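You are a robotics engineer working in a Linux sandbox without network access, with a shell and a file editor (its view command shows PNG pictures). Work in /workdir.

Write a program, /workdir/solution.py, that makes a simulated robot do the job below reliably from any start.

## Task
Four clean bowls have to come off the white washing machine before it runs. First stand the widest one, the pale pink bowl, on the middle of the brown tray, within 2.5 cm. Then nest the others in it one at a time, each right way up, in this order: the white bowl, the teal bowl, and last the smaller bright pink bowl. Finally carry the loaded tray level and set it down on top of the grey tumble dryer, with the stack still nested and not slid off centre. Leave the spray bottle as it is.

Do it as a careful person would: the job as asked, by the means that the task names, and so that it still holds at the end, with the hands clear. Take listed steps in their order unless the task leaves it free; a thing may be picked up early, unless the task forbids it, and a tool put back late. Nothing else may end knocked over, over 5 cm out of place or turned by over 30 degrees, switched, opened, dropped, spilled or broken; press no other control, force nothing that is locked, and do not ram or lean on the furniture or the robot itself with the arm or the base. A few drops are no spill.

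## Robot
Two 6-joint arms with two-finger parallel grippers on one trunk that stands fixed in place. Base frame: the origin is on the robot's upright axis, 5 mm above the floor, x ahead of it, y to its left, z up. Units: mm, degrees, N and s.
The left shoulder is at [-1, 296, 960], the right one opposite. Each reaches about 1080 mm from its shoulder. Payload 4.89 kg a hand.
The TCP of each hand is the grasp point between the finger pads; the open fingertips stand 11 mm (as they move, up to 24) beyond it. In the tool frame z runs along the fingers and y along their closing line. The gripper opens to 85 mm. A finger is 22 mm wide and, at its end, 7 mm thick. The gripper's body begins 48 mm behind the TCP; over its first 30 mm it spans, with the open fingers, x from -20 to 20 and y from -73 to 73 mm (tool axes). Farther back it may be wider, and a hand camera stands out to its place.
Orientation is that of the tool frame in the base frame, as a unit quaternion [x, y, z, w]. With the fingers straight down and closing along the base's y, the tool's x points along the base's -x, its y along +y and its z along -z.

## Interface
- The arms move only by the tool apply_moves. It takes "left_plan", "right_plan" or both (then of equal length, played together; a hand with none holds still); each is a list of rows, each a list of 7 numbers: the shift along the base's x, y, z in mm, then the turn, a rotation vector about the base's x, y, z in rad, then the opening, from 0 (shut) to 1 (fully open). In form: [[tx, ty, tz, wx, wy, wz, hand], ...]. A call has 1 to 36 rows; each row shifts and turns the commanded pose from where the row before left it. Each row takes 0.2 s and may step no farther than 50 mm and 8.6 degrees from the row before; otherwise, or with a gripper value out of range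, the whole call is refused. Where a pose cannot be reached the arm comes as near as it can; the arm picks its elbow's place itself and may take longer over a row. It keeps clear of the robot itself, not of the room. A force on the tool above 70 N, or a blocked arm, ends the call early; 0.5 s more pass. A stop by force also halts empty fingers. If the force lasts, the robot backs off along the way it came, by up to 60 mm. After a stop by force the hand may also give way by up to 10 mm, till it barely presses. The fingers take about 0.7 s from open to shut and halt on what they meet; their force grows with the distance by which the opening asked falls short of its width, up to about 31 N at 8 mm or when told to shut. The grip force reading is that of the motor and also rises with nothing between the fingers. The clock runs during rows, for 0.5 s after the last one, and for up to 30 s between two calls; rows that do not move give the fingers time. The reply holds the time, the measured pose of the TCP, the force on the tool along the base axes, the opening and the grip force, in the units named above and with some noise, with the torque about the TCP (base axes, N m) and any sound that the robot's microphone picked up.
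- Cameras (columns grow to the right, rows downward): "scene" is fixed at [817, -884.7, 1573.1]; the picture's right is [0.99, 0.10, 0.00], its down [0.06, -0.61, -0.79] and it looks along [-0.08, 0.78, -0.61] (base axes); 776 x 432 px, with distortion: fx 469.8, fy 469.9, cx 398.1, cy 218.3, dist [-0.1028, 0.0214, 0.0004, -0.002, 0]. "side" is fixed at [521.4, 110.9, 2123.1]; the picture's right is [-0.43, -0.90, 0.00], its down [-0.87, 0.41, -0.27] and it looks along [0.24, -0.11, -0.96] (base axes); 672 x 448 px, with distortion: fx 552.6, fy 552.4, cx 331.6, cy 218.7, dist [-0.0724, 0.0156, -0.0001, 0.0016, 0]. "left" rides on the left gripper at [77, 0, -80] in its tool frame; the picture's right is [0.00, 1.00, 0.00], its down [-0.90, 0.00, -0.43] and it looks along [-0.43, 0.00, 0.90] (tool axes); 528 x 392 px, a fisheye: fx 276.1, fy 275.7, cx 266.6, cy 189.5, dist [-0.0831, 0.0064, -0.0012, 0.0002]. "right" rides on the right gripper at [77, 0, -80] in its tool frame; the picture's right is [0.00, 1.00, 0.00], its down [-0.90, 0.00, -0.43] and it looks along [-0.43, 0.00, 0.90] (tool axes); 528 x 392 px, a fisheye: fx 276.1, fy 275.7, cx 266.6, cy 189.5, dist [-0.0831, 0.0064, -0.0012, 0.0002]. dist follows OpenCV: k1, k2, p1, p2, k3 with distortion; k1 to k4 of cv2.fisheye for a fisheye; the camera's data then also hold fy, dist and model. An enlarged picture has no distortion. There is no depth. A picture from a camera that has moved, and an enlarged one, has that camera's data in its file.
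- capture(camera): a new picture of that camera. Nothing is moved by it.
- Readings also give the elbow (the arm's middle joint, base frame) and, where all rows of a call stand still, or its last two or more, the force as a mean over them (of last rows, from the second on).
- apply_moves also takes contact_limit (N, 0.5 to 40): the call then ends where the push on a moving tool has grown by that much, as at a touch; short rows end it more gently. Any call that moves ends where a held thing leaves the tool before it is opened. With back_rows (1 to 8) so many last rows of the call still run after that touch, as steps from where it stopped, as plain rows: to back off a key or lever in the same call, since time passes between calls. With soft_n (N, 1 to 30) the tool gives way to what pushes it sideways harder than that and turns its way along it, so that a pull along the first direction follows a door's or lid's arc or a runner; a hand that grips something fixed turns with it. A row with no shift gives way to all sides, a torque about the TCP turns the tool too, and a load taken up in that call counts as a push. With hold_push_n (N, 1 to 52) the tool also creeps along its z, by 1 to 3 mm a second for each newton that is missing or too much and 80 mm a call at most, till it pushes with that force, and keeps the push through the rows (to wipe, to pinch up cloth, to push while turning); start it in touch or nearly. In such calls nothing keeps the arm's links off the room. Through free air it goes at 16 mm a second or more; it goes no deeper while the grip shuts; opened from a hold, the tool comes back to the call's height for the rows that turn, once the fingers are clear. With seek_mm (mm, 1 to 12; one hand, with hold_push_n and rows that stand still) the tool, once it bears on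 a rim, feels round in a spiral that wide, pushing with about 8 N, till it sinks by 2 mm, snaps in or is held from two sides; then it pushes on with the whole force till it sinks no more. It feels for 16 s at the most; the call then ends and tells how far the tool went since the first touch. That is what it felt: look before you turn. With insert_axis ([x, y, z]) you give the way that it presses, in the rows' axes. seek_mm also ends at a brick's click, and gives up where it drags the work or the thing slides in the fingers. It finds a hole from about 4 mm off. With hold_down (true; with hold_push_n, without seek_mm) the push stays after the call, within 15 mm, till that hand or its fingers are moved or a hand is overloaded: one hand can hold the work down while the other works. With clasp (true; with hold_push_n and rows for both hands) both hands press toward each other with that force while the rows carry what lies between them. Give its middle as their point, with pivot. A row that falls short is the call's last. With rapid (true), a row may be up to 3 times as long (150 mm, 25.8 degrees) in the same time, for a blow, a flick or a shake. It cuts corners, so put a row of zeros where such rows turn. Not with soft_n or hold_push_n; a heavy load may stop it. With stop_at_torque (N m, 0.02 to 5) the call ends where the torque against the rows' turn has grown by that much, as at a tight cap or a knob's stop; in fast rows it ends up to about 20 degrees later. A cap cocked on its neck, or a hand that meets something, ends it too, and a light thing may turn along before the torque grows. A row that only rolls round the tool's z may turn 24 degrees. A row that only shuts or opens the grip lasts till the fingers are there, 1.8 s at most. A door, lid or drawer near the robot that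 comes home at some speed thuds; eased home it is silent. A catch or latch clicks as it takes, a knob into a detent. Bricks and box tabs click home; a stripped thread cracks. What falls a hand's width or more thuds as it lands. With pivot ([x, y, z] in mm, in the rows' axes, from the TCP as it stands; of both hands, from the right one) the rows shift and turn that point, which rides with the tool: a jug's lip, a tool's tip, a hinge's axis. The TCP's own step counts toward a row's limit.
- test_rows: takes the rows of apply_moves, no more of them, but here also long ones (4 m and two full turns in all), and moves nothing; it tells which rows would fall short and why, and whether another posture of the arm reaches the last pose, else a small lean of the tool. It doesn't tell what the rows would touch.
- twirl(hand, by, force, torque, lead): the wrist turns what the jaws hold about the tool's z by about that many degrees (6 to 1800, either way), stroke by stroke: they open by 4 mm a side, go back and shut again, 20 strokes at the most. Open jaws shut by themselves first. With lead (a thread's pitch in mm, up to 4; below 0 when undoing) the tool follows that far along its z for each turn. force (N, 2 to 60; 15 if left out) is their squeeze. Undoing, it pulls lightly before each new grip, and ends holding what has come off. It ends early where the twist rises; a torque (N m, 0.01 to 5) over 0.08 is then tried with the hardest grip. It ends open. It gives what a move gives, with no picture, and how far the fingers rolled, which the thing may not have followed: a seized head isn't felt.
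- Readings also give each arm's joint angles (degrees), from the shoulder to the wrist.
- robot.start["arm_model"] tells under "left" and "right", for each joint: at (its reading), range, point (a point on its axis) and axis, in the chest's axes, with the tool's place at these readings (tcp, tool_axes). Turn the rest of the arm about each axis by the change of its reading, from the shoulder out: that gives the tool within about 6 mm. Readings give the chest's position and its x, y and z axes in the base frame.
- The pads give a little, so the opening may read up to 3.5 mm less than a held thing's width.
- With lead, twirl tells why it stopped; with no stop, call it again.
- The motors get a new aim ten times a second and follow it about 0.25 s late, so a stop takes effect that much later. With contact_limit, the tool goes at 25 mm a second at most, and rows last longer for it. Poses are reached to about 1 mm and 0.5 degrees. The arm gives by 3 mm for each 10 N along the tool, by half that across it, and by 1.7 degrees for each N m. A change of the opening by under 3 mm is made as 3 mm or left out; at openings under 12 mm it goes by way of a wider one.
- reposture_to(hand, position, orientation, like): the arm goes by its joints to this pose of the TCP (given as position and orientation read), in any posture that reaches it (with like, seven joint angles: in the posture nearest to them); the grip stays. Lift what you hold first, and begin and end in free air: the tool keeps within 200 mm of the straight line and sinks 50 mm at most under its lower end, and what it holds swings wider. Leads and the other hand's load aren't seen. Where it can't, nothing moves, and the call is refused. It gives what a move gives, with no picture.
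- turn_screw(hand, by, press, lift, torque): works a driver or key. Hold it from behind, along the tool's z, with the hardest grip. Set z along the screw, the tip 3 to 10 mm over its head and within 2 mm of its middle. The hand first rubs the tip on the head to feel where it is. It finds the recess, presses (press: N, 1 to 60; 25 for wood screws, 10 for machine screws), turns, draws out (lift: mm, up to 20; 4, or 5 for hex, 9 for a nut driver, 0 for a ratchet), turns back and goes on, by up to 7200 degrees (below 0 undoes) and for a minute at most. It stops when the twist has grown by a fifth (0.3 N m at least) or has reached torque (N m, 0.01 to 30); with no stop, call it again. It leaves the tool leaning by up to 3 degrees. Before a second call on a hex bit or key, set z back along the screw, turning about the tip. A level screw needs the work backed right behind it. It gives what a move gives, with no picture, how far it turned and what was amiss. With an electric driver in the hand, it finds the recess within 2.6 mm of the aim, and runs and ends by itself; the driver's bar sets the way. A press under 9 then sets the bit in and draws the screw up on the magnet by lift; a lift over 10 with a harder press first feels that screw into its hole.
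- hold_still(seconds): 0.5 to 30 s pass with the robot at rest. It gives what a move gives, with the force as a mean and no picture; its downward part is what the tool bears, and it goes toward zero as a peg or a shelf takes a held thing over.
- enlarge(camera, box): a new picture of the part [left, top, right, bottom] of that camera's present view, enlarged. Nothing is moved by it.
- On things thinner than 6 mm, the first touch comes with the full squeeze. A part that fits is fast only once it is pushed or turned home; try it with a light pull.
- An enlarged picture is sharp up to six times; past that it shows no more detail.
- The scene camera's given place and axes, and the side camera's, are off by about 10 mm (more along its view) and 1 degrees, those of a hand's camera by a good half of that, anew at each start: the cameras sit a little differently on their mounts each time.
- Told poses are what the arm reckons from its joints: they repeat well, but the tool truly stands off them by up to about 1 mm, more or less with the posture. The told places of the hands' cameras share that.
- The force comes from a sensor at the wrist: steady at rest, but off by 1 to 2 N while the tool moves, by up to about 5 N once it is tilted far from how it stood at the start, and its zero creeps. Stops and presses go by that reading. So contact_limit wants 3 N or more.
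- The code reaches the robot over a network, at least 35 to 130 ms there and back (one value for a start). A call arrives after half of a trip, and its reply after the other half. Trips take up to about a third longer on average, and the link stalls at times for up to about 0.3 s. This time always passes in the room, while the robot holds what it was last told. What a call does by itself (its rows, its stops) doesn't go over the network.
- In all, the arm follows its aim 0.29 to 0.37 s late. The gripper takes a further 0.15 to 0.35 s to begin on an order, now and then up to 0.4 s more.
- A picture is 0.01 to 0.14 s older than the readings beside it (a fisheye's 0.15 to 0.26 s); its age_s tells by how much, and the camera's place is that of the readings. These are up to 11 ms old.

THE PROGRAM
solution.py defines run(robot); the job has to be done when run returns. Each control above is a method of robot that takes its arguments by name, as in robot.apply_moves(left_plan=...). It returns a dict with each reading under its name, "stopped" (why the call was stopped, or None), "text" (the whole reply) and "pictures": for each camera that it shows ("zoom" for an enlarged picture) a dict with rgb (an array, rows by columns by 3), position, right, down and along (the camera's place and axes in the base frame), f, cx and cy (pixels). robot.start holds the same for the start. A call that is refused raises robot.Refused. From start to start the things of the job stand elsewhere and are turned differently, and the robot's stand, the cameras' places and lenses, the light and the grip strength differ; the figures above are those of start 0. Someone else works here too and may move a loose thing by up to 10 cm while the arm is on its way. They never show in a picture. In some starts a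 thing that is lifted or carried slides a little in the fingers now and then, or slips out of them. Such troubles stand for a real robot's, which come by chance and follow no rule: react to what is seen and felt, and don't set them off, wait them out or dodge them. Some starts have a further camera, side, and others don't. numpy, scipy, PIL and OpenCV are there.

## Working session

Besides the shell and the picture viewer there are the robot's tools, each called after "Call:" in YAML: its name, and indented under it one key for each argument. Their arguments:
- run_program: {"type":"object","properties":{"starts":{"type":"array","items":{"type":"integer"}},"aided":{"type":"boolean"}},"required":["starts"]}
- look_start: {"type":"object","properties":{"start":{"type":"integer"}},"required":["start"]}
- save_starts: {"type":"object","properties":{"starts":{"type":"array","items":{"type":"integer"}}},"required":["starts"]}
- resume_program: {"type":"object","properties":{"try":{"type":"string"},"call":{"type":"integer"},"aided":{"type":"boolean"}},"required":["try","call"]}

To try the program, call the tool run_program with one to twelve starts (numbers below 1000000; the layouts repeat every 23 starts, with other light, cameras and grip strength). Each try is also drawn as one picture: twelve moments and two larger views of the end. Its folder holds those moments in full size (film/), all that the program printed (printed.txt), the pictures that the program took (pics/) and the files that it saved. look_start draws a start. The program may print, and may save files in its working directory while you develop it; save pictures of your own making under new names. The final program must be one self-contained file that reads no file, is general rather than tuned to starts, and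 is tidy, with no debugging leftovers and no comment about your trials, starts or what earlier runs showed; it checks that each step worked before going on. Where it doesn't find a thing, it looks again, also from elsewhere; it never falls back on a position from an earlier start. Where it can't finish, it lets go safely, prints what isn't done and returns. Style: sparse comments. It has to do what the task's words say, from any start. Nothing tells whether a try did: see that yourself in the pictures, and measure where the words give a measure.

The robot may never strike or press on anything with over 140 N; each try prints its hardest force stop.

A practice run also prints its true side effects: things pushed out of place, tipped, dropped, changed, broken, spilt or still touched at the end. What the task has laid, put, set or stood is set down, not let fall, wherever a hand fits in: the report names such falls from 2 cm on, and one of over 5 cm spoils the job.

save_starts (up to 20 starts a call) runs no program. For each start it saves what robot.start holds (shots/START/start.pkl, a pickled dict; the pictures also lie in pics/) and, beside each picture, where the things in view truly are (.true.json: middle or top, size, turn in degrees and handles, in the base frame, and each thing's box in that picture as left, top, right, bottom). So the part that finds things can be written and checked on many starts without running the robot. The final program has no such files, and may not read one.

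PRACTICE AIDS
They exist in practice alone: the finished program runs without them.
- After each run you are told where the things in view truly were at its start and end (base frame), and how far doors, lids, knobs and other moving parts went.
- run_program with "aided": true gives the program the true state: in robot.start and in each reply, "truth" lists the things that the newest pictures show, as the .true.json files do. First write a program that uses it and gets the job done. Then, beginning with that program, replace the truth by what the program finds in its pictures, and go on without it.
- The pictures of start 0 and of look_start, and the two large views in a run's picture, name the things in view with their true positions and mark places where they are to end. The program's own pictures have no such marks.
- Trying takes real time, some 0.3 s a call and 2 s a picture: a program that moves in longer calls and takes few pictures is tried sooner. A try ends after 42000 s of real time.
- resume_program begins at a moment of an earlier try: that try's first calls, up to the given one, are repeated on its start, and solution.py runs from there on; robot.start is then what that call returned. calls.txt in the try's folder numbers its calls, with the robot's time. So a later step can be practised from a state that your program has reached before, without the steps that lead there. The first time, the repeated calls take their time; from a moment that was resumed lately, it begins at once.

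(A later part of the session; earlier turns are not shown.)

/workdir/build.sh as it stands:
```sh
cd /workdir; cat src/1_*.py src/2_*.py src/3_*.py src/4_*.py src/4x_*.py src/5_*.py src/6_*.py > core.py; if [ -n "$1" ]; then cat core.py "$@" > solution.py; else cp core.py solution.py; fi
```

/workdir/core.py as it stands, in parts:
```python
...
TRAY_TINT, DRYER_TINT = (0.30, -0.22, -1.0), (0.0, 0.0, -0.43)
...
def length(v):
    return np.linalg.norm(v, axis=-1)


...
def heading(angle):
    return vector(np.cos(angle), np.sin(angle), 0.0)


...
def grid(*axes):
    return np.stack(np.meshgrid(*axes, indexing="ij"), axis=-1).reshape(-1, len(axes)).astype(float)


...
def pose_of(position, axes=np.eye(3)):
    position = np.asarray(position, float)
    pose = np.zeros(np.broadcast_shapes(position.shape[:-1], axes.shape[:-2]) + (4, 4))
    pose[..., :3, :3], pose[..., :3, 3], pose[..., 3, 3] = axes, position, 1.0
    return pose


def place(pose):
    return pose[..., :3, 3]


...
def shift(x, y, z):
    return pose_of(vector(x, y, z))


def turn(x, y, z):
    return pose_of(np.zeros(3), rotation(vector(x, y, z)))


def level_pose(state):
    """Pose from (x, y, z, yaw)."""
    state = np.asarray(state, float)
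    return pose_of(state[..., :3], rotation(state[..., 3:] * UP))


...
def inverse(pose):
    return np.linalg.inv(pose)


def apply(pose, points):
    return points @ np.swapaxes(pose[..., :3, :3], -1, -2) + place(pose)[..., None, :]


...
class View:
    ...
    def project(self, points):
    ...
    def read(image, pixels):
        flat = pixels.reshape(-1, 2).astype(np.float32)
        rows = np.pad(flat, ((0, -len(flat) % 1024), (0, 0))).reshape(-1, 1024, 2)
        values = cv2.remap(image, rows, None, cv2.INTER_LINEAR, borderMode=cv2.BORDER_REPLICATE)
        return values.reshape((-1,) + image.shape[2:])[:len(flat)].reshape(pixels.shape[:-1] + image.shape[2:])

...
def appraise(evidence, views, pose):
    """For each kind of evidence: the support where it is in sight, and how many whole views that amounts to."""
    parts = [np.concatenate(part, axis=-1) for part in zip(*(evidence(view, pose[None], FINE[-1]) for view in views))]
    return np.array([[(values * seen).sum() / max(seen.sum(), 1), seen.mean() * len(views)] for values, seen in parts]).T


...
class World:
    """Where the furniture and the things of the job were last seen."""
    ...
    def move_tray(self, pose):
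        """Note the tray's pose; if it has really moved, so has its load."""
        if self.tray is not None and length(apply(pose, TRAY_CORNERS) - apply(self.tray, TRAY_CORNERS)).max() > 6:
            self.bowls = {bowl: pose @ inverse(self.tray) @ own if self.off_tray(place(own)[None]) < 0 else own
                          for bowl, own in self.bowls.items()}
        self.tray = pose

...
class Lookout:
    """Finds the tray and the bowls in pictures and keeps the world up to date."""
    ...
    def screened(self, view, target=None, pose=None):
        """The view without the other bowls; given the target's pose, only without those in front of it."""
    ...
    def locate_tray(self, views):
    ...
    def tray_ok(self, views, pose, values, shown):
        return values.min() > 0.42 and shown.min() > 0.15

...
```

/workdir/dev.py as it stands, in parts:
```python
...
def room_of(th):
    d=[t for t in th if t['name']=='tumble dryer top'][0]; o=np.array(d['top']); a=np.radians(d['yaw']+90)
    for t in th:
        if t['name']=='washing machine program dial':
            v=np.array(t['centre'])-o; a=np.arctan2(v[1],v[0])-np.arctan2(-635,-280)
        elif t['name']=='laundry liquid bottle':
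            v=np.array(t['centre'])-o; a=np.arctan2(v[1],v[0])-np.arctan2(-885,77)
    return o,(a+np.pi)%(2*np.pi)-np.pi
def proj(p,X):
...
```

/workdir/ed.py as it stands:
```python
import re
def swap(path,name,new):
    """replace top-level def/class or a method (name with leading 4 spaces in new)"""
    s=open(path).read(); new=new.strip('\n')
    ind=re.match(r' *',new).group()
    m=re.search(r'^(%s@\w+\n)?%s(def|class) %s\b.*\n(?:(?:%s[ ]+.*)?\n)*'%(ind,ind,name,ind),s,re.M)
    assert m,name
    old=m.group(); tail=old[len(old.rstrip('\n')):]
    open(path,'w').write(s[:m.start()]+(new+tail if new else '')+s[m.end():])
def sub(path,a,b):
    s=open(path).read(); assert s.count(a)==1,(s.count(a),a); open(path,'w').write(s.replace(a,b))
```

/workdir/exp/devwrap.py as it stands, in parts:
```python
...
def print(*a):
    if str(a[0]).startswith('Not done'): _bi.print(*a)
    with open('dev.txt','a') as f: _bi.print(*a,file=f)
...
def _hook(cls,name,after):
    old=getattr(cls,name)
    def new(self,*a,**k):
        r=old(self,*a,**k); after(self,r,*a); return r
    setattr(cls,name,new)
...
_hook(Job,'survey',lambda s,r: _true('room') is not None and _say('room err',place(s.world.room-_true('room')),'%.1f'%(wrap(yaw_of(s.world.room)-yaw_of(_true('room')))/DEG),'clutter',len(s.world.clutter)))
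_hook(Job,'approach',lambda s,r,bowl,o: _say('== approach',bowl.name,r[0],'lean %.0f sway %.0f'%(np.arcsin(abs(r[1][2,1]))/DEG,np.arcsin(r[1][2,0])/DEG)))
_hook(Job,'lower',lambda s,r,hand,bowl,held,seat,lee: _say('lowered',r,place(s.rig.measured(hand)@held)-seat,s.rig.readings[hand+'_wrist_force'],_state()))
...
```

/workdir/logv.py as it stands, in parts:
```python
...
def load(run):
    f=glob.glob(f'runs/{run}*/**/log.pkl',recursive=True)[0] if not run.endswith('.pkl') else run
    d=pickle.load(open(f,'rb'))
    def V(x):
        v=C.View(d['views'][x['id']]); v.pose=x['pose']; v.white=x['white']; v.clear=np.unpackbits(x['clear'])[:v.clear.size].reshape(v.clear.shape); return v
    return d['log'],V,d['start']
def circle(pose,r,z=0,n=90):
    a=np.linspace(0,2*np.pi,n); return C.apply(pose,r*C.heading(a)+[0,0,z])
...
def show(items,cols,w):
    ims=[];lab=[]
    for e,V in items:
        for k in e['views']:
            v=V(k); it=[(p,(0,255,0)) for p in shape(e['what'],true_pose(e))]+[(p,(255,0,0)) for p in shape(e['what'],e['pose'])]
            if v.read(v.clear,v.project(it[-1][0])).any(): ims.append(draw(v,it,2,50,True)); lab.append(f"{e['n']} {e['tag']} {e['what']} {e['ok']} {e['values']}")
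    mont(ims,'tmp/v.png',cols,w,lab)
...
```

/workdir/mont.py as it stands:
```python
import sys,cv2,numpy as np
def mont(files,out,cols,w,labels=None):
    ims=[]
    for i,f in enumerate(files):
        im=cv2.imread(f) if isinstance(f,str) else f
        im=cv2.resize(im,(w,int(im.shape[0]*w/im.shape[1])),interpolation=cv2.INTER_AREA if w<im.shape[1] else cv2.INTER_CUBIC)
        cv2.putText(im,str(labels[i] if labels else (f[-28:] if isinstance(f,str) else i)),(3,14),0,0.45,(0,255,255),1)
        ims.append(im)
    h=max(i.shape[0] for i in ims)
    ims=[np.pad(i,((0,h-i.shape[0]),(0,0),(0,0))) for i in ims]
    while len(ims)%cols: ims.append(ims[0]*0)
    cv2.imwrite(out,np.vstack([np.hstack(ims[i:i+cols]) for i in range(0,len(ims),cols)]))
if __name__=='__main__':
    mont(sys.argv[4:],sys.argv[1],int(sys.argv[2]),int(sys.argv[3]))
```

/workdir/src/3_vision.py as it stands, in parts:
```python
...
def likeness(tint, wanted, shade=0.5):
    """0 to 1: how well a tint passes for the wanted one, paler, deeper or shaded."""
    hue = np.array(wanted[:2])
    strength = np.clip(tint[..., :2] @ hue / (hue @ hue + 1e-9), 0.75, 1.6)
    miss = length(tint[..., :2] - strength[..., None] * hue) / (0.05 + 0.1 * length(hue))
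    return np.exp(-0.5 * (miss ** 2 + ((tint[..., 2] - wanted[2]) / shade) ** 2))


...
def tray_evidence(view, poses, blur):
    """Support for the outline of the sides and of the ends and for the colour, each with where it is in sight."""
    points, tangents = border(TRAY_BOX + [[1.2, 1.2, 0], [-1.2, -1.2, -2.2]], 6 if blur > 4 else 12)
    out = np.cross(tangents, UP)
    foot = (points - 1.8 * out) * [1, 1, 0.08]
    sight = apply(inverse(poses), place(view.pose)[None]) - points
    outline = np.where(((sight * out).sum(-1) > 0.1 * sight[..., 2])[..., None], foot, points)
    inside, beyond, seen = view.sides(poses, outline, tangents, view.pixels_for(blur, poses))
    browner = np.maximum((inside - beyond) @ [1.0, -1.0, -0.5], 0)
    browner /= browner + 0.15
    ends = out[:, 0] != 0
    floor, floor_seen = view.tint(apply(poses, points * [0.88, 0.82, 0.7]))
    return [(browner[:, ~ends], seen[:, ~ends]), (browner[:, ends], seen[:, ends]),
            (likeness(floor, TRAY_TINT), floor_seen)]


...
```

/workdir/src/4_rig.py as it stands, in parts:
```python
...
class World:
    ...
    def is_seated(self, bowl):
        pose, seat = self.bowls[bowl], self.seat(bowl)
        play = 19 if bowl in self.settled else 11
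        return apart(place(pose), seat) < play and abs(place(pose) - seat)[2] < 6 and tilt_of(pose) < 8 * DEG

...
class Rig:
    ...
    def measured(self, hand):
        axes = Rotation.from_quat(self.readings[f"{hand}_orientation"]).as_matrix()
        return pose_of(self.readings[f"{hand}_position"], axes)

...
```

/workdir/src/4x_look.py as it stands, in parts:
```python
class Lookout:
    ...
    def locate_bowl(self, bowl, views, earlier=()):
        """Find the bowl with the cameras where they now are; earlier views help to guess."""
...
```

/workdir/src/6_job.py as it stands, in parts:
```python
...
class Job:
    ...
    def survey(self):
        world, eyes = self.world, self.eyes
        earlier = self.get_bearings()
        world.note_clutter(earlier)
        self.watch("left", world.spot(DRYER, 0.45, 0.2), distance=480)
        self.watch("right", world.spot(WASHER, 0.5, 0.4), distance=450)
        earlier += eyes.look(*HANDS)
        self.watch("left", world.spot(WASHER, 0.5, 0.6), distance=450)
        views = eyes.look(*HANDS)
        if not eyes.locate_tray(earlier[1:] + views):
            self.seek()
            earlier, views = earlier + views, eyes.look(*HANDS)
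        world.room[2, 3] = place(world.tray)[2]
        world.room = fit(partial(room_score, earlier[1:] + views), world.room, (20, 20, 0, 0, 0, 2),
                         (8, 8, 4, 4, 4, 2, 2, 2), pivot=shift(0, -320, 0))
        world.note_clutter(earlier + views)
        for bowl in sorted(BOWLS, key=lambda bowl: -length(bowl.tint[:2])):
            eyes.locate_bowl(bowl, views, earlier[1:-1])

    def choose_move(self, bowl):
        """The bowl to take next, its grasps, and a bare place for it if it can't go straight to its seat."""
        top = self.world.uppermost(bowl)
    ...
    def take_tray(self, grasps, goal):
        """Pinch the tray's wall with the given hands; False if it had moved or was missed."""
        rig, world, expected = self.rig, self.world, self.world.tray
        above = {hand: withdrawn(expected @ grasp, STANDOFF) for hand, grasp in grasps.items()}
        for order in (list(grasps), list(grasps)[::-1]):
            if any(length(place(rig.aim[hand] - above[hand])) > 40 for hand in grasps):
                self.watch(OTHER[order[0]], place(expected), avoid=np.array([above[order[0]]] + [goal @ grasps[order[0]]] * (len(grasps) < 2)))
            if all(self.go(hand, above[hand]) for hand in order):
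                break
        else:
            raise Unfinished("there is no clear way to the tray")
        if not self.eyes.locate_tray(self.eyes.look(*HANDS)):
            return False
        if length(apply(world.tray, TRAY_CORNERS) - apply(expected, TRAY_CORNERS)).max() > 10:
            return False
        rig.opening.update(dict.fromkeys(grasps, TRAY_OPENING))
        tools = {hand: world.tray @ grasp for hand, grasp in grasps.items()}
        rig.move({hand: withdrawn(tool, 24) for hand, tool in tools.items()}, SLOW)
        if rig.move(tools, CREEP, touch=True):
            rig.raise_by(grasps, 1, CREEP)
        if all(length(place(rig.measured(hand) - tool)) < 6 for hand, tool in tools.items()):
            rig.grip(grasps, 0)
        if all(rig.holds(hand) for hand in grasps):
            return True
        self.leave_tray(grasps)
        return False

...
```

View /workdir/tmp/v.png

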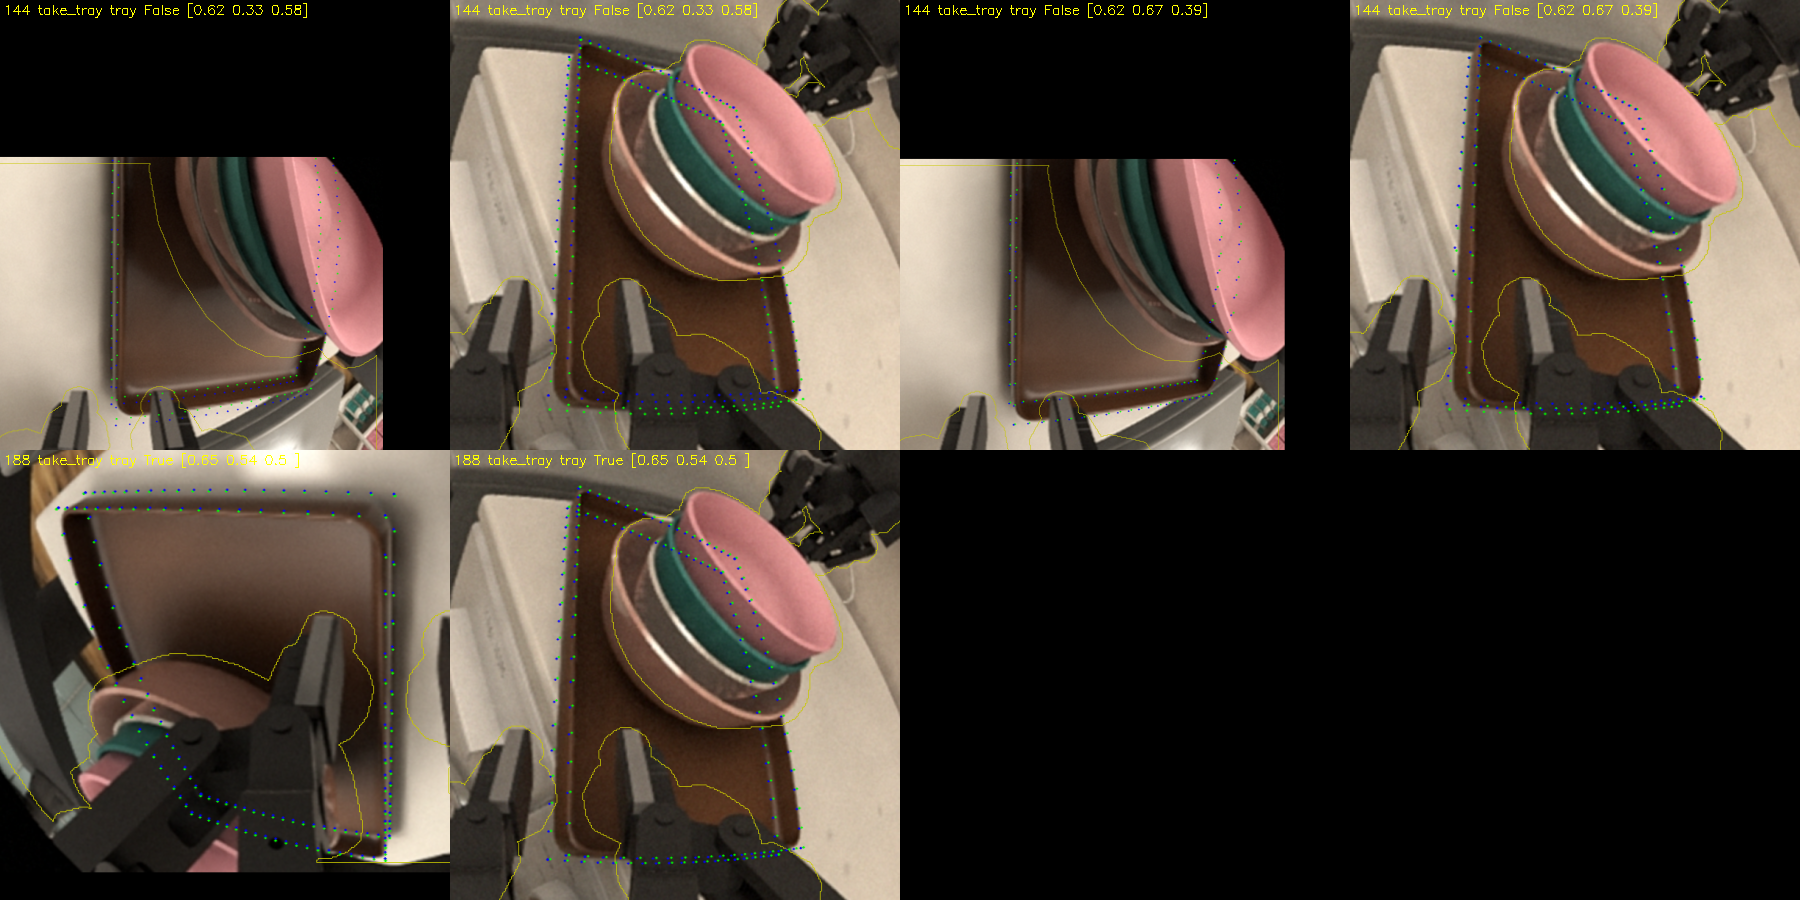

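```bash
cd /workdir && cat > tmp/traytest.py <<'EOF'
import sys,glob,numpy as np,importlib
sys.path.insert(0,'.')
import core as C, logv
from functools import partial
mode=sys.argv[1]; part=int(sys.argv[2])
rng=np.random.default_rng(1)
res=[]
for f in sorted(glob.glob('runs/01[67]*/log.pkl'))[part::2]:
    log,V,_=logv.load(f)
    masks={}
    for e in log:
        for k in e['views']: masks[k['id']]=masks.get(k['id'],0)|k['clear']
    seen=set(); z=None
    for e in log:
        if e['what']!='tray' or e['n'] in seen: continue
        seen.add(e['n'])
        if e['tag']=='survey': continue
        if e['tag']!='take_tray' and rng.random()>0.3: continue
        views=[V({**k,'clear':masks[k['id']]}) for k in e['views']]
        th=e['truth']; r=th['room']; z=e['pose'][2,3]
        w=C.World(C.level_pose([*r['top'][:2],z,(r['yaw']+90)*C.DEG]))
        true=e['true'].copy(); true[2,3]=z
        w.tray=true
        for i,b in enumerate(C.BOWLS): w.bowls[b]=C.pose_of(np.add(th[i]['centre'],[0,0,b.height/2]))
        d=rng.uniform(20,100) if mode=='moved' else 2
        w.move_tray(C.shift(*(d*C.heading(rng.uniform(0,7))))@true@C.turn(0,0,rng.normal()*(0.2 if mode=='moved' else 0.01)))
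        L=C.Lookout(None,w)
        ok=L.locate_tray(views)
        err=C.length(C.apply(w.tray,C.TRAY_CORNERS)-C.apply(true,C.TRAY_CORNERS)).max()
        res.append((ok,err))
        if not ok or err>7: print(f[5:-8],e['n'],e['tag'],ok,'%.1f'%err,'d %.0f'%d,C.appraise(C.tray_evidence,[L.screened(v) for v in views],w.tray if ok else true).ravel())
res=np.array(res); print(mode,len(res),'ok',res[:,0].mean(),np.percentile(res[res[:,0]>0,1],[50,90,99,100]))
EOF
sh build.sh; time (for m in same moved; do python tmp/traytest.py $m 0 > tmp/a0.txt & python tmp/traytest.py $m 1 > tmp/a1.txt; wait; cat tmp/a0.txt tmp/a1.txt; done)
```

```text
016_start21 124 put True 7.7 d 2 [0.61 0.7  0.73 0.79 1.12 0.69]
016_start21 160 put True 8.3 d 2 [0.65 0.49 0.81 0.92 1.42 1.19]
016_start3 115 put True 9.3 d 2 [0.49 0.61 0.71 1.17 0.71 0.9 ]
016_start6 54 put True 7.5 d 2 [0.71 0.71 0.76 0.83 0.54 0.62]
017_start19 25 pick True 9.9 d 2 [0.63 0.72 0.79 1.5  1.17 1.31]
017_start19 144 take_tray False 3.4 d 2 [0.63 0.57 0.4  1.   0.67 0.77]
017_start19 158 take_tray False 3.0 d 2 [0.63 0.51 0.43 1.   0.71 0.77]
017_start19 174 take_tray False 2.2 d 2 [0.63 0.53 0.43 1.   0.71 0.77]
same 78 ok 0.9615384615384616 [2.66 5.89 9.48 9.87]
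016_start19 21 pick True 10.3 d 2 [0.63 0.64 0.82 1.5  1.17 1.31]
016_start19 27 put True 11.0 d 2 [0.65 0.69 0.82 1.5  1.08 1.08]
same 77 ok 1.0 [ 2.44  4.65 10.43 10.97]
016_start21 160 put True 8.6 d 41 [0.66 0.49 0.81 0.88 1.42 1.19]
016_start21 164 put True 7.8 d 50 [0.48 0.54 0.82 1.   1.54 1.15]
016_start3 82 put False 60.6 d 59 [0.27 0.22 0.75 0.62 1.   0.42]
016_start3 115 put True 9.9 d 88 [0.42 0.55 0.59 1.17 0.71 0.9 ]
016_start3 121 put False 83.9 d 51 [0.45 0.29 0.6  1.12 1.5  1.12]
016_start6 75 pick False 115.5 d 92 [0.34 0.32 0.5  1.83 0.75 1.02]
016_start6 114 put False 41.6 d 38 [0.59 0.25 0.49 0.75 1.33 0.98]
016_start6 134 take_tray False 117.8 d 89 [0.39 0.34 0.57 0.83 1.   0.79]
017_start10 55 pick False 97.5 d 96 [0.64 0.34 0.37 0.96 1.17 1.02]
017_start10 63 put False 81.2 d 77 [0.55 0.34 0.4  1.   1.33 1.08]
017_start15 63 put True 8.0 d 51 [0.71 0.78 0.75 0.71 0.71 0.65]
017_start15 147 take_tray True 44.5 d 60 [0.34 0.53 0.49 0.29 0.88 0.73]
017_start19 32 put True 9.7 d 51 [0.64 0.72 0.82 1.5  1.08 1.08]
017_start19 144 take_tray False 85.8 d 60 [0.63 0.57 0.42 0.75 0.67 0.65]
017_start19 158 take_tray False 55.2 d 33 [0.65 0.53 0.4  0.75 0.54 0.58]
017_start19 174 take_tray True 7.7 d 74 [0.57 0.33 0.61 1.   0.62 0.77]
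moved 78 ok 0.8846153846153846 [ 3.38  6.53 21.01 44.54]
016_start15 157 put False 108.5 d 84 [0.35 0.27 0.45 0.42 1.   0.48]
016_start19 21 pick True 11.2 d 37 [0.64 0.67 0.8  1.5  1.12 1.31]
016_start22 95 pick False 101.6 d 100 [0.48 0.31 0.13 0.75 0.75 0.54]
016_start4 41 seek True 18.9 d 59 [0.65 0.47 0.5  1.17 0.75 0.88]
016_start4 75 pick False 152.3 d 88 [0.44 0.38 0.53 0.75 1.29 1.17]
017_start18 91 put True 9.2 d 33 [0.6  0.63 0.7  1.   0.75 0.71]
moved 72 ok 0.9583333333333334 [ 2.62  5.55 13.68 18.92]
real	1m8.844s
user	2m3.497s
sys	0m1.405s
```

```bash
cd /workdir && for d in runs/01[67]*; do echo -n "$(basename $d) "; grep -m1 "survey tray" $d/dev.txt | sed 's/.*err//; s/yaw.*//' | tr '\n' ' '; echo -n " | "; grep "fused survey" $d/dev.txt | sed 's/.*err \[//; s/\].*//' | awk '{printf "%s ",$3}'; echo -n " | ";  grep "fused pick " $d/dev.txt | sed 's/.*err \[//; s/\].*//' | awk '{printf "%s ",$3}'; echo -n " | "; grep "lowered" $d/dev.txt | sed 's/.*lowered [A-Za-z]* \[//; s/\].*//' | awk '{printf "%s ",$3}'; echo; done
```

```text
016_start13  [ 0.9  0.5 -3.5]   |  |  | 2.2 3.8 1.2 1.4 
016_start15  [-0.9 -0.7 -1.7]   |  |  | -1.3 63.1 63.3 63.9 63.7 63.1 63.3 63. 63.2 -1.7 -1.2 
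016_start18  [ 0.6 -1.3 -3.2]   |  |  | 3.1 
016_start19  [-0.1  0.8 -3.4]   |  |  | 3.9 
016_start21  [-0.  -0.9 -1.7]   |  |  | 1.7 63.7 63.7 63.9 63.6 63. 63.3 63.7 63.8 -1.8 0.2 
016_start22  [-1.6  0.  -2.3]   |  |  | 0.5 1.9 1.9 0.7 3.5 
016_start3  [ 2.4 -0.4 -5.3]   |  |  | 4.3 0.9 1. 2.8 
016_start4  [-0.8  0.1 -4.7]   |  |  | 0.4 1.8 -3.8 1.9 
016_start6  [ 0.4  0.6 -4.2]   |  |  | 3.3 6.8 -3.3 6.1 
016_start7  [-0.7 -1.7 -2.3]   |  |  | 2.7 0.2 -0.2 -1.7 
017_start10  [ 0.3 -0.6 -2.2]   | -1.5 -1.7 -2.9 -2.8  | -3.7 -4.7 -2.6 -0.6  | 1.5 1.9 0.2 3.1 
017_start11  [ 0.7 -1.  -1.9]   | -1. -0.8 -0.4 -1.5  | -3.7 -1.2 -1.4 -0.8  | 1.4 1. -2. -1.1 
017_start15  [-0.6 -0.3 -0.9]   | -1.5 -0.6 1.9 -0.8  | -2.8 -0.7 -1.4 -1.2  | -0.8 1.2 -0.7 -2.7 
017_start18  [ 0.3 -2.  -1.3]   | -0.1 -0.4 -0.6 -1.5  | -1.2 -3.5 -3.5 0.  | 0.8 1.3 2.4 1.9 
017_start19  [ 0.5  0.5 -2. ]   | -0.6 -0.6 -0.3 -0.7  | -0.4 -1.6 -2.8 -1.6  | 3.1 3.3 2.2 4.4 
017_start21  [-0.4 -1.1  0.6]   | 0.3 1.4 2.6 1.5  | -0.6 -0.9 -1.3 0.2  | -0. -0.1 -4.4 1.9 
017_start8  [ 0.5 -0.8 -2.6]   | -0.5 0. -0.9 -0.4  | -2.2 -2.1 -2. -0.6  | 2.6 1.1 0.3 0.9 
017_start9  [ 0.1 -0.7 -2.6]   | -1.7 -1.2 -1.7 -1.3  | -3.2 -1.9 -0.8 -0.7  | 0.7 0.7 1.2 0.8 
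```

```bash
cd /workdir && cat dev.py | head -40; python - <<'EOF'
import json,glob,numpy as np,core as C
np.set_printoptions(precision=0,suppress=True,linewidth=170)
for s in range(23):
    th={}
    for f in glob.glob(f'shots/{s}/**/*.true.json',recursive=True):
        d=json.load(open(f)); d=d if isinstance(d,list) else d.get('things',d)
        for t in d: th[t['name']]=t
    r=th['tumble dryer top']; room=C.level_pose([*r['top'],(r['yaw']+90)*C.DEG])
    b=[t for n,t in th.items() if 'spray' in n]
    print(s,[(C.apply(C.inverse(room),np.array([t['centre']],float))[0],t.get('size')) for t in b], C.apply(C.inverse(room),np.array([th['stone tray']['centre']],float))[0], 'robot',C.place(C.inverse(room))[:2])
EOF
```

```text
import json,glob,pickle,numpy as np,cv2
def load(s):
    st=pickle.load(open(f'shots/{s}/start.pkl','rb')); th={}
    for f in sorted(glob.glob(f'shots/{s}/pics/*.true.json'),key=lambda f:'scene' not in f):
        for t in json.load(open(f))['things']: th[(t['name'],tuple(t.get('centre',t.get('top'))))]=t
    return st,list(th.values())
def room_of(th):
    d=[t for t in th if t['name']=='tumble dryer top'][0]; o=np.array(d['top']); a=np.radians(d['yaw']+90)
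    for t in th:
        if t['name']=='washing machine program dial':
            v=np.array(t['centre'])-o; a=np.arctan2(v[1],v[0])-np.arctan2(-635,-280)
        elif t['name']=='laundry liquid bottle':
            v=np.array(t['centre'])-o; a=np.arctan2(v[1],v[0])-np.arctan2(-885,77)
    return o,(a+np.pi)%(2*np.pi)-np.pi
def proj(p,X):
    d=X-p['position']; x,y,z=d@p['right'],d@p['down'],d@p['along']; k=p.get('dist')
    if p.get('model')=='fisheye':
        r=np.hypot(x,y)+1e-9; t=np.arctan2(r,z); s=t*(1+k[0]*t**2+k[1]*t**4+k[2]*t**6+k[3]*t**8)/r; u,v=x*s,y*s
    else:
        u,v=x/z,y/z
        if k is not None:
            r2=u*u+v*v; s=1+k[0]*r2+k[1]*r2**2+k[4]*r2**3
            u,v=u*s+2*k[2]*u*v+k[3]*(r2+2*u*u),v*s+k[2]*(r2+2*v*v)+2*k[3]*u*v
        u=np.where(z>0,u,99)
    return np.stack([p['f']*u+p['cx'],p.get('fy',p['f'])*v+p['cy']],-1)
def start_views(s):
    import core as C
    st,th=load(s)
    arms={h:C.Arm(h,st) for h in C.HANDS}; T={h:C.pose_of(st[h+'_position'],C.Rotation.from_quat(st[h+'_orientation']).as_matrix()) for h in C.HANDS}
    V={c:C.View(p) for c,p in st['pictures'].items()}
    for h in C.HANDS: V[h].pose=V[h].pose@C.find_mount(V[h],T[h],st[h+'_width'])[0]
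    for h in C.HANDS:
        c,r=arms[h].balls(arms[h].solve(T[h]),85)
        for n,v in V.items(): v.hide_balls(*((c[-12:],r[-12:]+2) if n==h else (c,r)))
    return st,th,V
0 [] [-155. -483.   11.] robot [-942. -490.]
1 [] [-106. -463.   11.] robot [-891. -387.]
2 [] [-141. -534.   11.] robot [-898. -483.]
3 [] [-129. -531.   11.] robot [-910. -408.]
4 [] [-136. -463.   11.] robot [-884. -432.]
5 [] [-166. -575.   11.] robot [-930. -473.]
6 [] [-148. -546.   11.] robot [ -494. -1050.]
7 [] [-129. -542.   11.] robot [-903. -454.]
8 [] [-189. -472.   11.] robot [-888. -452.]
9 [] [-141. -464.   11.] robot [-891. -455.]
10 [] [-161. -561.   11.] robot [-889. -434.]
11 [] [-157. -499.   11.] robot [-883. -426.]
12 [] [-158. -499.   11.] robot [-891. -467.]
13 [] [-175. -573.   11.] robot [-970. -461.]
14 [] [-190. -459.   11.] robot [-903. -481.]
15 [] [-153. -500.   11.] robot [-912. -420.]
16 [] [-144. -488.   11.] robot [-911. -462.]
17 [] [-197. -488.   11.] robot [-885. -465.]
18 [] [-175. -521.   11.] robot [-864. -667.]
19 [] [-173. -501.   11.] robot [-901. -472.]
20 [] [-106. -490.   11.] robot [-883. -496.]
21 [] [-116. -528.   11.] robot [-897. -494.]
22 [] [-157. -449.   11.] robot [-907. -498.]
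```

```bash
cd /workdir && python - <<'EOF'
import json,glob,numpy as np,core as C,dev
np.set_printoptions(precision=0,suppress=True,linewidth=170)
print({t['name'] for t in dev.load(0)[1]})
for s in range(23):
    st,th=dev.load(s); o,a=dev.room_of(th); room=C.level_pose([*o,a])
    L=lambda t:C.apply(C.inverse(room),np.array([t.get('centre',t.get('top'))],float))[0]
    print(s,[(t['name'],L(t)) for t in th if 0<L(t)[2]<300 and abs(L(t)[1])<300 and L(t)[0]<280], [L(t) for t in th if 'tray' in t['name']], 'robot',C.place(C.inverse(room))[:2],int(a/C.DEG))
EOF
```

```text
{'stone tray', 'laundry liquid bottle', 'tumble dryer top', 'mixing bowl', 'manicure bowl', 'rinse bowl'}
0 [] [array([-156., -483.,   11.])] robot [-942. -490.] -4
1 [] [array([-111., -462.,   11.])] robot [-895. -378.] 1
2 [] [array([-144., -534.,   11.])] robot [-900. -478.] -1
3 [] [array([-129., -531.,   11.])] robot [-910. -408.] 4
4 [] [array([-134., -463.,   11.])] robot [-882. -435.] 4
5 [] [array([-163., -576.,   11.])] robot [-928. -477.] -38
6 [] [array([-152., -544.,   11.])] robot [ -502. -1047.] -48
7 [] [array([-131., -542.,   11.])] robot [-904. -451.] 4
8 [] [array([-189., -472.,   11.])] robot [-888. -452.] 2
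9 [] [array([-141., -464.,   11.])] robot [-891. -455.] -4
10 [] [array([-159., -562.,   11.])] robot [-888. -437.] -3
11 [] [array([-155., -500.,   11.])] robot [-882. -428.] -4
12 [] [array([-156., -500.,   11.])] robot [-889. -471.] -3
13 [] [array([-175., -573.,   11.])] robot [-970. -461.] -2
14 [] [array([-191., -458.,   11.])] robot [-904. -480.] 2
15 [] [array([-155., -500.,   11.])] robot [-913. -416.] -47
16 [] [array([-146., -488.,   11.])] robot [-913. -458.] 3
17 [] [array([-198., -487.,   11.])] robot [-887. -461.] 1
18 [] [array([-175., -521.,   11.])] robot [-864. -667.] 4
19 [] [array([-173., -501.,   11.])] robot [-901. -472.] 48
20 [] [array([-108., -489.,   11.])] robot [-885. -492.] -3
21 [] [array([-117., -528.,   11.])] robot [-897. -493.] 6
22 [] [array([-154., -450.,   11.])] robot [-904. -503.] 4
```

View /workdir/runs/017_start11/film.png

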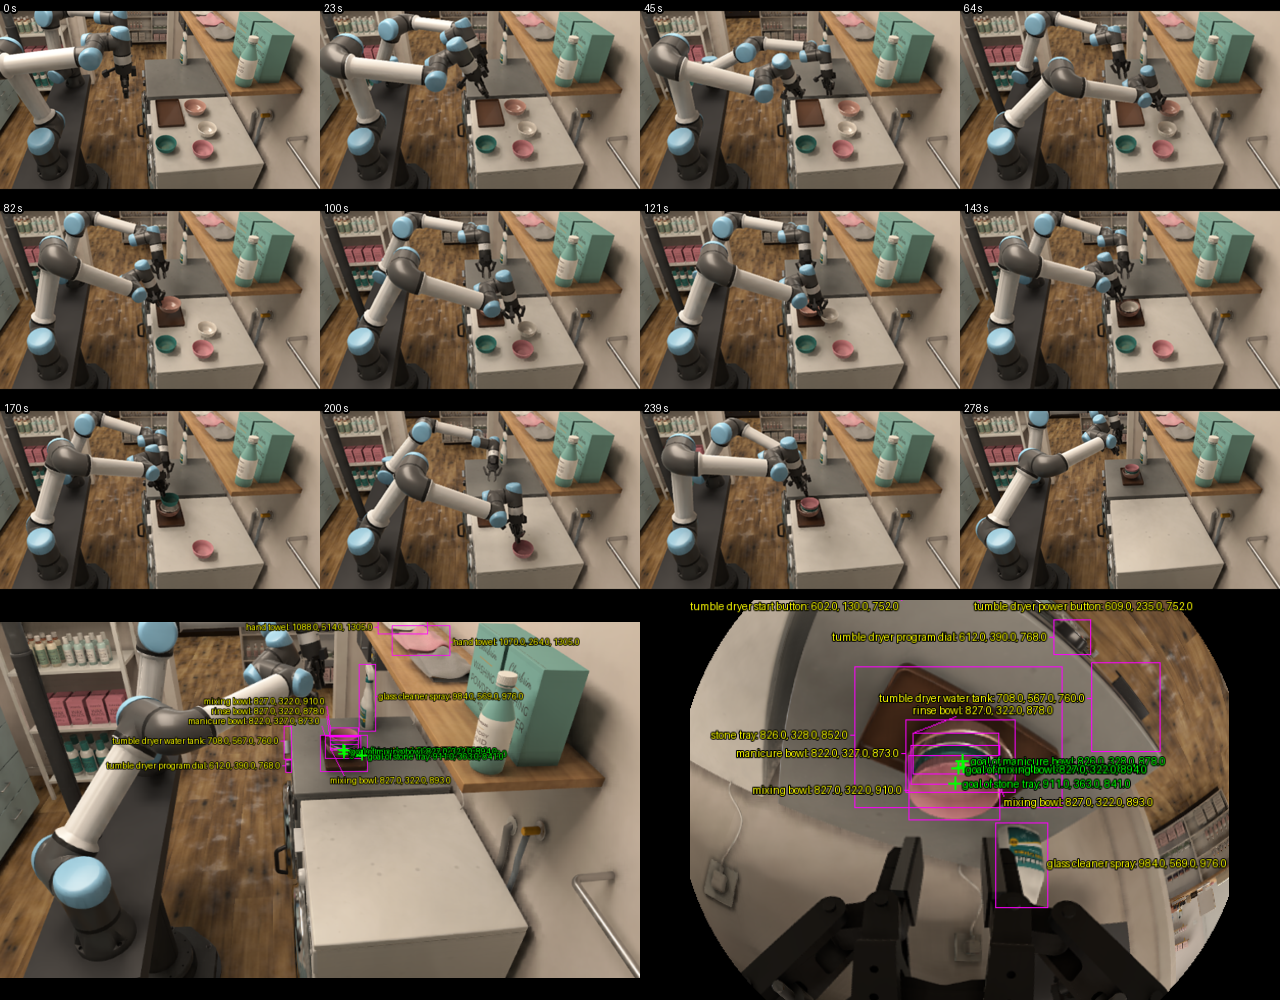

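```bash
cd /workdir && ls runs/017_start11; grep -l "glass cleaner" shots/*/pics/*.true.json | wc -l; grep -rh "glass cleaner" runs/017_start11/*.txt | head -3 | cut -c1-400; python - <<'EOF'
import json
d=json.load(open('shots/11/pics/000_scene.true.json')); print([t['name'] for t in d['things']], list(d))
EOF
```

```text
calls.txt
dev.txt
film
film.png
log.pkl
pics
printed.txt
solution.py
0
['manicure bowl', 'stone tray', 'rinse bowl', 'mixing bowl', 'mixing bowl', 'tumble dryer top', 'washing machine program dial'] ['time_s', 'things']
```

```bash
cd /workdir && python - <<'EOF'
import numpy as np,core as C,dev,cv2
from mont import mont
ims=[];lab=[]
for s in range(23):
    st,th=dev.load(s); o,a=dev.room_of(th); room=C.level_pose([*o,a])
    xs=np.arange(350,-350,-3.);ys=np.arange(400,-350,-3.)
    P=C.apply(room,C.grid(xs,ys,[0])).reshape(len(xs),len(ys),3)
    p=st['pictures']['scene']; px=dev.proj(p,P).astype(np.float32)
    im=cv2.remap(np.ascontiguousarray(p['rgb'][...,::-1]),px,None,cv2.INTER_LINEAR)
    ims.append(im);lab.append(str(s))
mont(ims,'tmp/v.png',8,200,lab)
EOF
```

```text
(no output)
```

View /workdir/tmp/v.png

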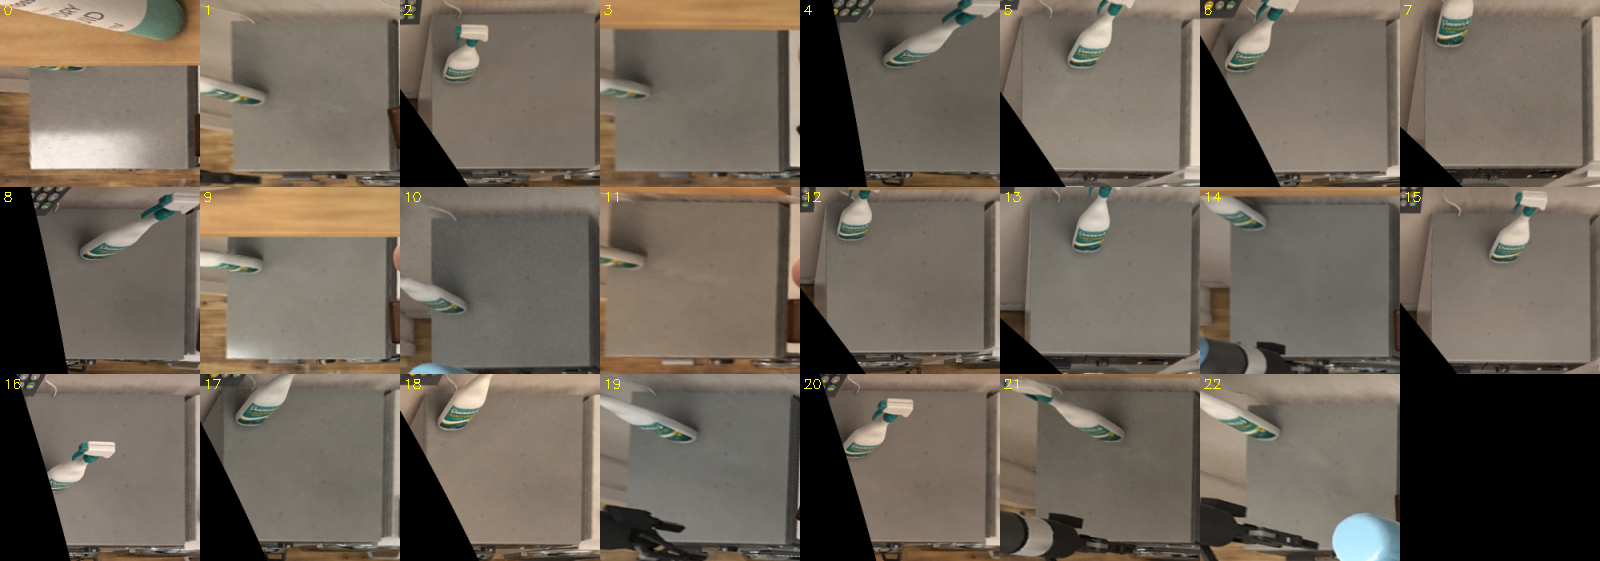

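```bash
cd /workdir && python - <<'EOF'
from ed import *
sub('src/3_vision.py','(likeness(floor, TRAY_TINT), floor_seen)]','(likeness(floor, TRAY_TINT, 0.8), floor_seen)]')
sub('src/4_rig.py','return values.min() > 0.42 and shown.min() > 0.15','return (values > (0.42, 0.42, 0.35)).all() and shown.min() > 0.15')
sub('src/4_rig.py','abs(place(pose) - seat)[2] < 6 and','abs(place(pose) - seat)[2] < 9 and') if False else None
EOF
grep -n "0.42\|\[2\] < 6" src/*.py
```

```text
src/4_rig.py:53:        return apart(place(pose), seat) < play and abs(place(pose) - seat)[2] < 6 and tilt_of(pose) < 8 * DEG
src/4x_look.py:48:        return values.min() > 0.42 and shown.min() > 0.15Traceback (most recent call last):
  File "<stdin>", line 3, in <module>
  File "/workdir/ed.py", line 11, in sub
    s=open(path).read(); assert s.count(a)==1,(s.count(a),a); open(path,'w').write(s.replace(a,b))
                                ^^^^^^^^^^^^^
AssertionError: (0, 'return values.min() > 0.42 and shown.min() > 0.15')
```

```bash
cd /workdir && python - <<'EOF'
from ed import *
sub('src/4x_look.py','return values.min() > 0.42 and shown.min() > 0.15','return (values > (0.42, 0.42, 0.35)).all() and shown.min() > 0.15')
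sub('src/4_rig.py','abs(place(pose) - seat)[2] < 6 and','abs(place(pose) - seat)[2] < 9 and')
sub('src/6_job.py','''            eyes.locate_bowl(bowl, views, earlier[1:-1])
''','''            eyes.locate_bowl(bowl, views, earlier[1:-1])
        feet = [place(pose)[2] - bowl.height for bowl, pose in world.bowls.items()]
        world.room[2, 3] = world.tray[2, 3] = np.median([world.top, *feet])
''')
sub('src/6_job.py','length(place(rig.measured(hand) - tool)) < 6 for','length(place(rig.measured(hand) - tool)) < 9 for')
s=open('exp/devwrap.py').read()
s=s.replace("_hook(Job,'approach'","""def _ortho(s,r,views):
    xs=np.arange(350,-350,-3.);ys=np.arange(400,-350,-3.); P=apply(s.room,grid(xs,ys,[0])).reshape(len(xs),len(ys),3); ims=[]
    for v in (views[0],views[min(3,len(views)-1)]):
        im=cv2.remap(np.ascontiguousarray(v.lens['rgb'][...,::-1]),v.project(P).astype(np.float32),None,cv2.INTER_LINEAR)
        for x,y in s.clutter: cv2.circle(im,(int((400-y)/3),int((350-x)/3)),1,(0,0,255),-1)
        ims.append(im)
    cv2.imwrite('clutter.png',np.hstack(ims))
_hook(World,'note_clutter',_ortho)
_hook(Job,'approach'""")
open('exp/devwrap.py','w').write(s)
EOF
sh build.sh; for m in same moved; do python tmp/traytest.py $m 0 > tmp/a0.txt & python tmp/traytest.py $m 1 > tmp/a1.txt; wait; cat tmp/a0.txt tmp/a1.txt; done
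```

```text
016_start18 26 put True 10.7 d 2 [0.51 0.52 0.8  1.29 1.33 1.27]
016_start21 160 put True 8.4 d 2 [0.65 0.49 0.86 0.92 1.42 1.19]
016_start3 115 put True 9.4 d 2 [0.49 0.61 0.79 1.17 0.71 0.9 ]
016_start6 54 put True 7.5 d 2 [0.71 0.71 0.84 0.83 0.54 0.62]
016_start6 81 put True 7.9 d 2 [0.46 0.64 0.65 1.25 0.88 0.92]
017_start19 25 pick True 9.9 d 2 [0.63 0.72 0.87 1.5  1.17 1.31]
same 78 ok 1.0 [ 2.66  5.68 10.08 10.66]
016_start19 21 pick True 11.3 d 2 [0.64 0.67 0.87 1.5  1.12 1.31]
016_start19 27 put True 11.0 d 2 [0.65 0.69 0.9  1.5  1.08 1.08]
same 77 ok 1.0 [ 2.41  4.72 11.06 11.26]
016_start21 154 pick True 8.2 d 100 [0.45 0.57 0.77 0.96 1.71 1.38]
016_start21 160 put True 7.7 d 41 [0.66 0.48 0.87 0.88 1.38 1.19]
016_start21 164 put True 8.0 d 50 [0.47 0.54 0.88 1.   1.54 1.15]
016_start3 82 put False 60.6 d 59 [0.27 0.22 0.8  0.62 1.   0.42]
016_start3 115 put True 9.9 d 88 [0.42 0.55 0.71 1.17 0.71 0.9 ]
016_start3 121 put False 83.9 d 51 [0.45 0.29 0.65 1.12 1.5  1.12]
016_start6 75 pick False 115.5 d 92 [0.34 0.32 0.59 1.83 0.75 1.02]
016_start6 85 put True 9.3 d 88 [0.45 0.45 0.45 1.08 0.79 0.75]
016_start6 114 put False 41.6 d 38 [0.59 0.25 0.57 0.75 1.33 0.98]
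017_start15 63 put True 8.1 d 51 [0.7  0.78 0.86 0.71 0.71 0.65]
017_start15 87 pick True 17.1 d 85 [0.51 0.58 0.82 0.96 1.17 1.06]
017_start15 147 take_tray True 54.6 d 60 [0.32 0.47 0.68 0.29 0.83 0.67]
017_start19 32 put True 9.6 d 51 [0.64 0.72 0.9  1.5  1.08 1.08]
017_start19 174 take_tray True 8.0 d 74 [0.53 0.32 0.75 1.   0.62 0.77]
moved 78 ok 0.9487179487179487 [ 3.39  8.   27.2  54.62]
016_start19 21 pick True 11.3 d 37 [0.64 0.67 0.87 1.5  1.12 1.31]
016_start22 95 pick False 101.6 d 100 [0.48 0.31 0.16 0.75 0.75 0.54]
016_start4 41 seek True 18.8 d 59 [0.65 0.48 0.72 1.17 0.75 0.88]
016_start4 75 pick False 152.3 d 88 [0.44 0.38 0.59 0.75 1.29 1.17]
016_start4 81 put False 79.4 d 51 [0.4  0.35 0.65 0.79 1.04 0.65]
moved 72 ok 0.9583333333333334 [ 2.69  5.49 13.74 18.84]
```

```bash
cd /workdir && python - <<'EOF'
import logv
items=[]
for r,n in (('017_start19',25),('016_start18',26),('016_start3',115),('016_start21',160)):
    log,V,_=logv.load(r); items+=[(e,V) for e in log if e['what']=='tray' and e['n']==n][-1:]
logv.show(items,4,450)
EOF
```

```text
(no output)
```

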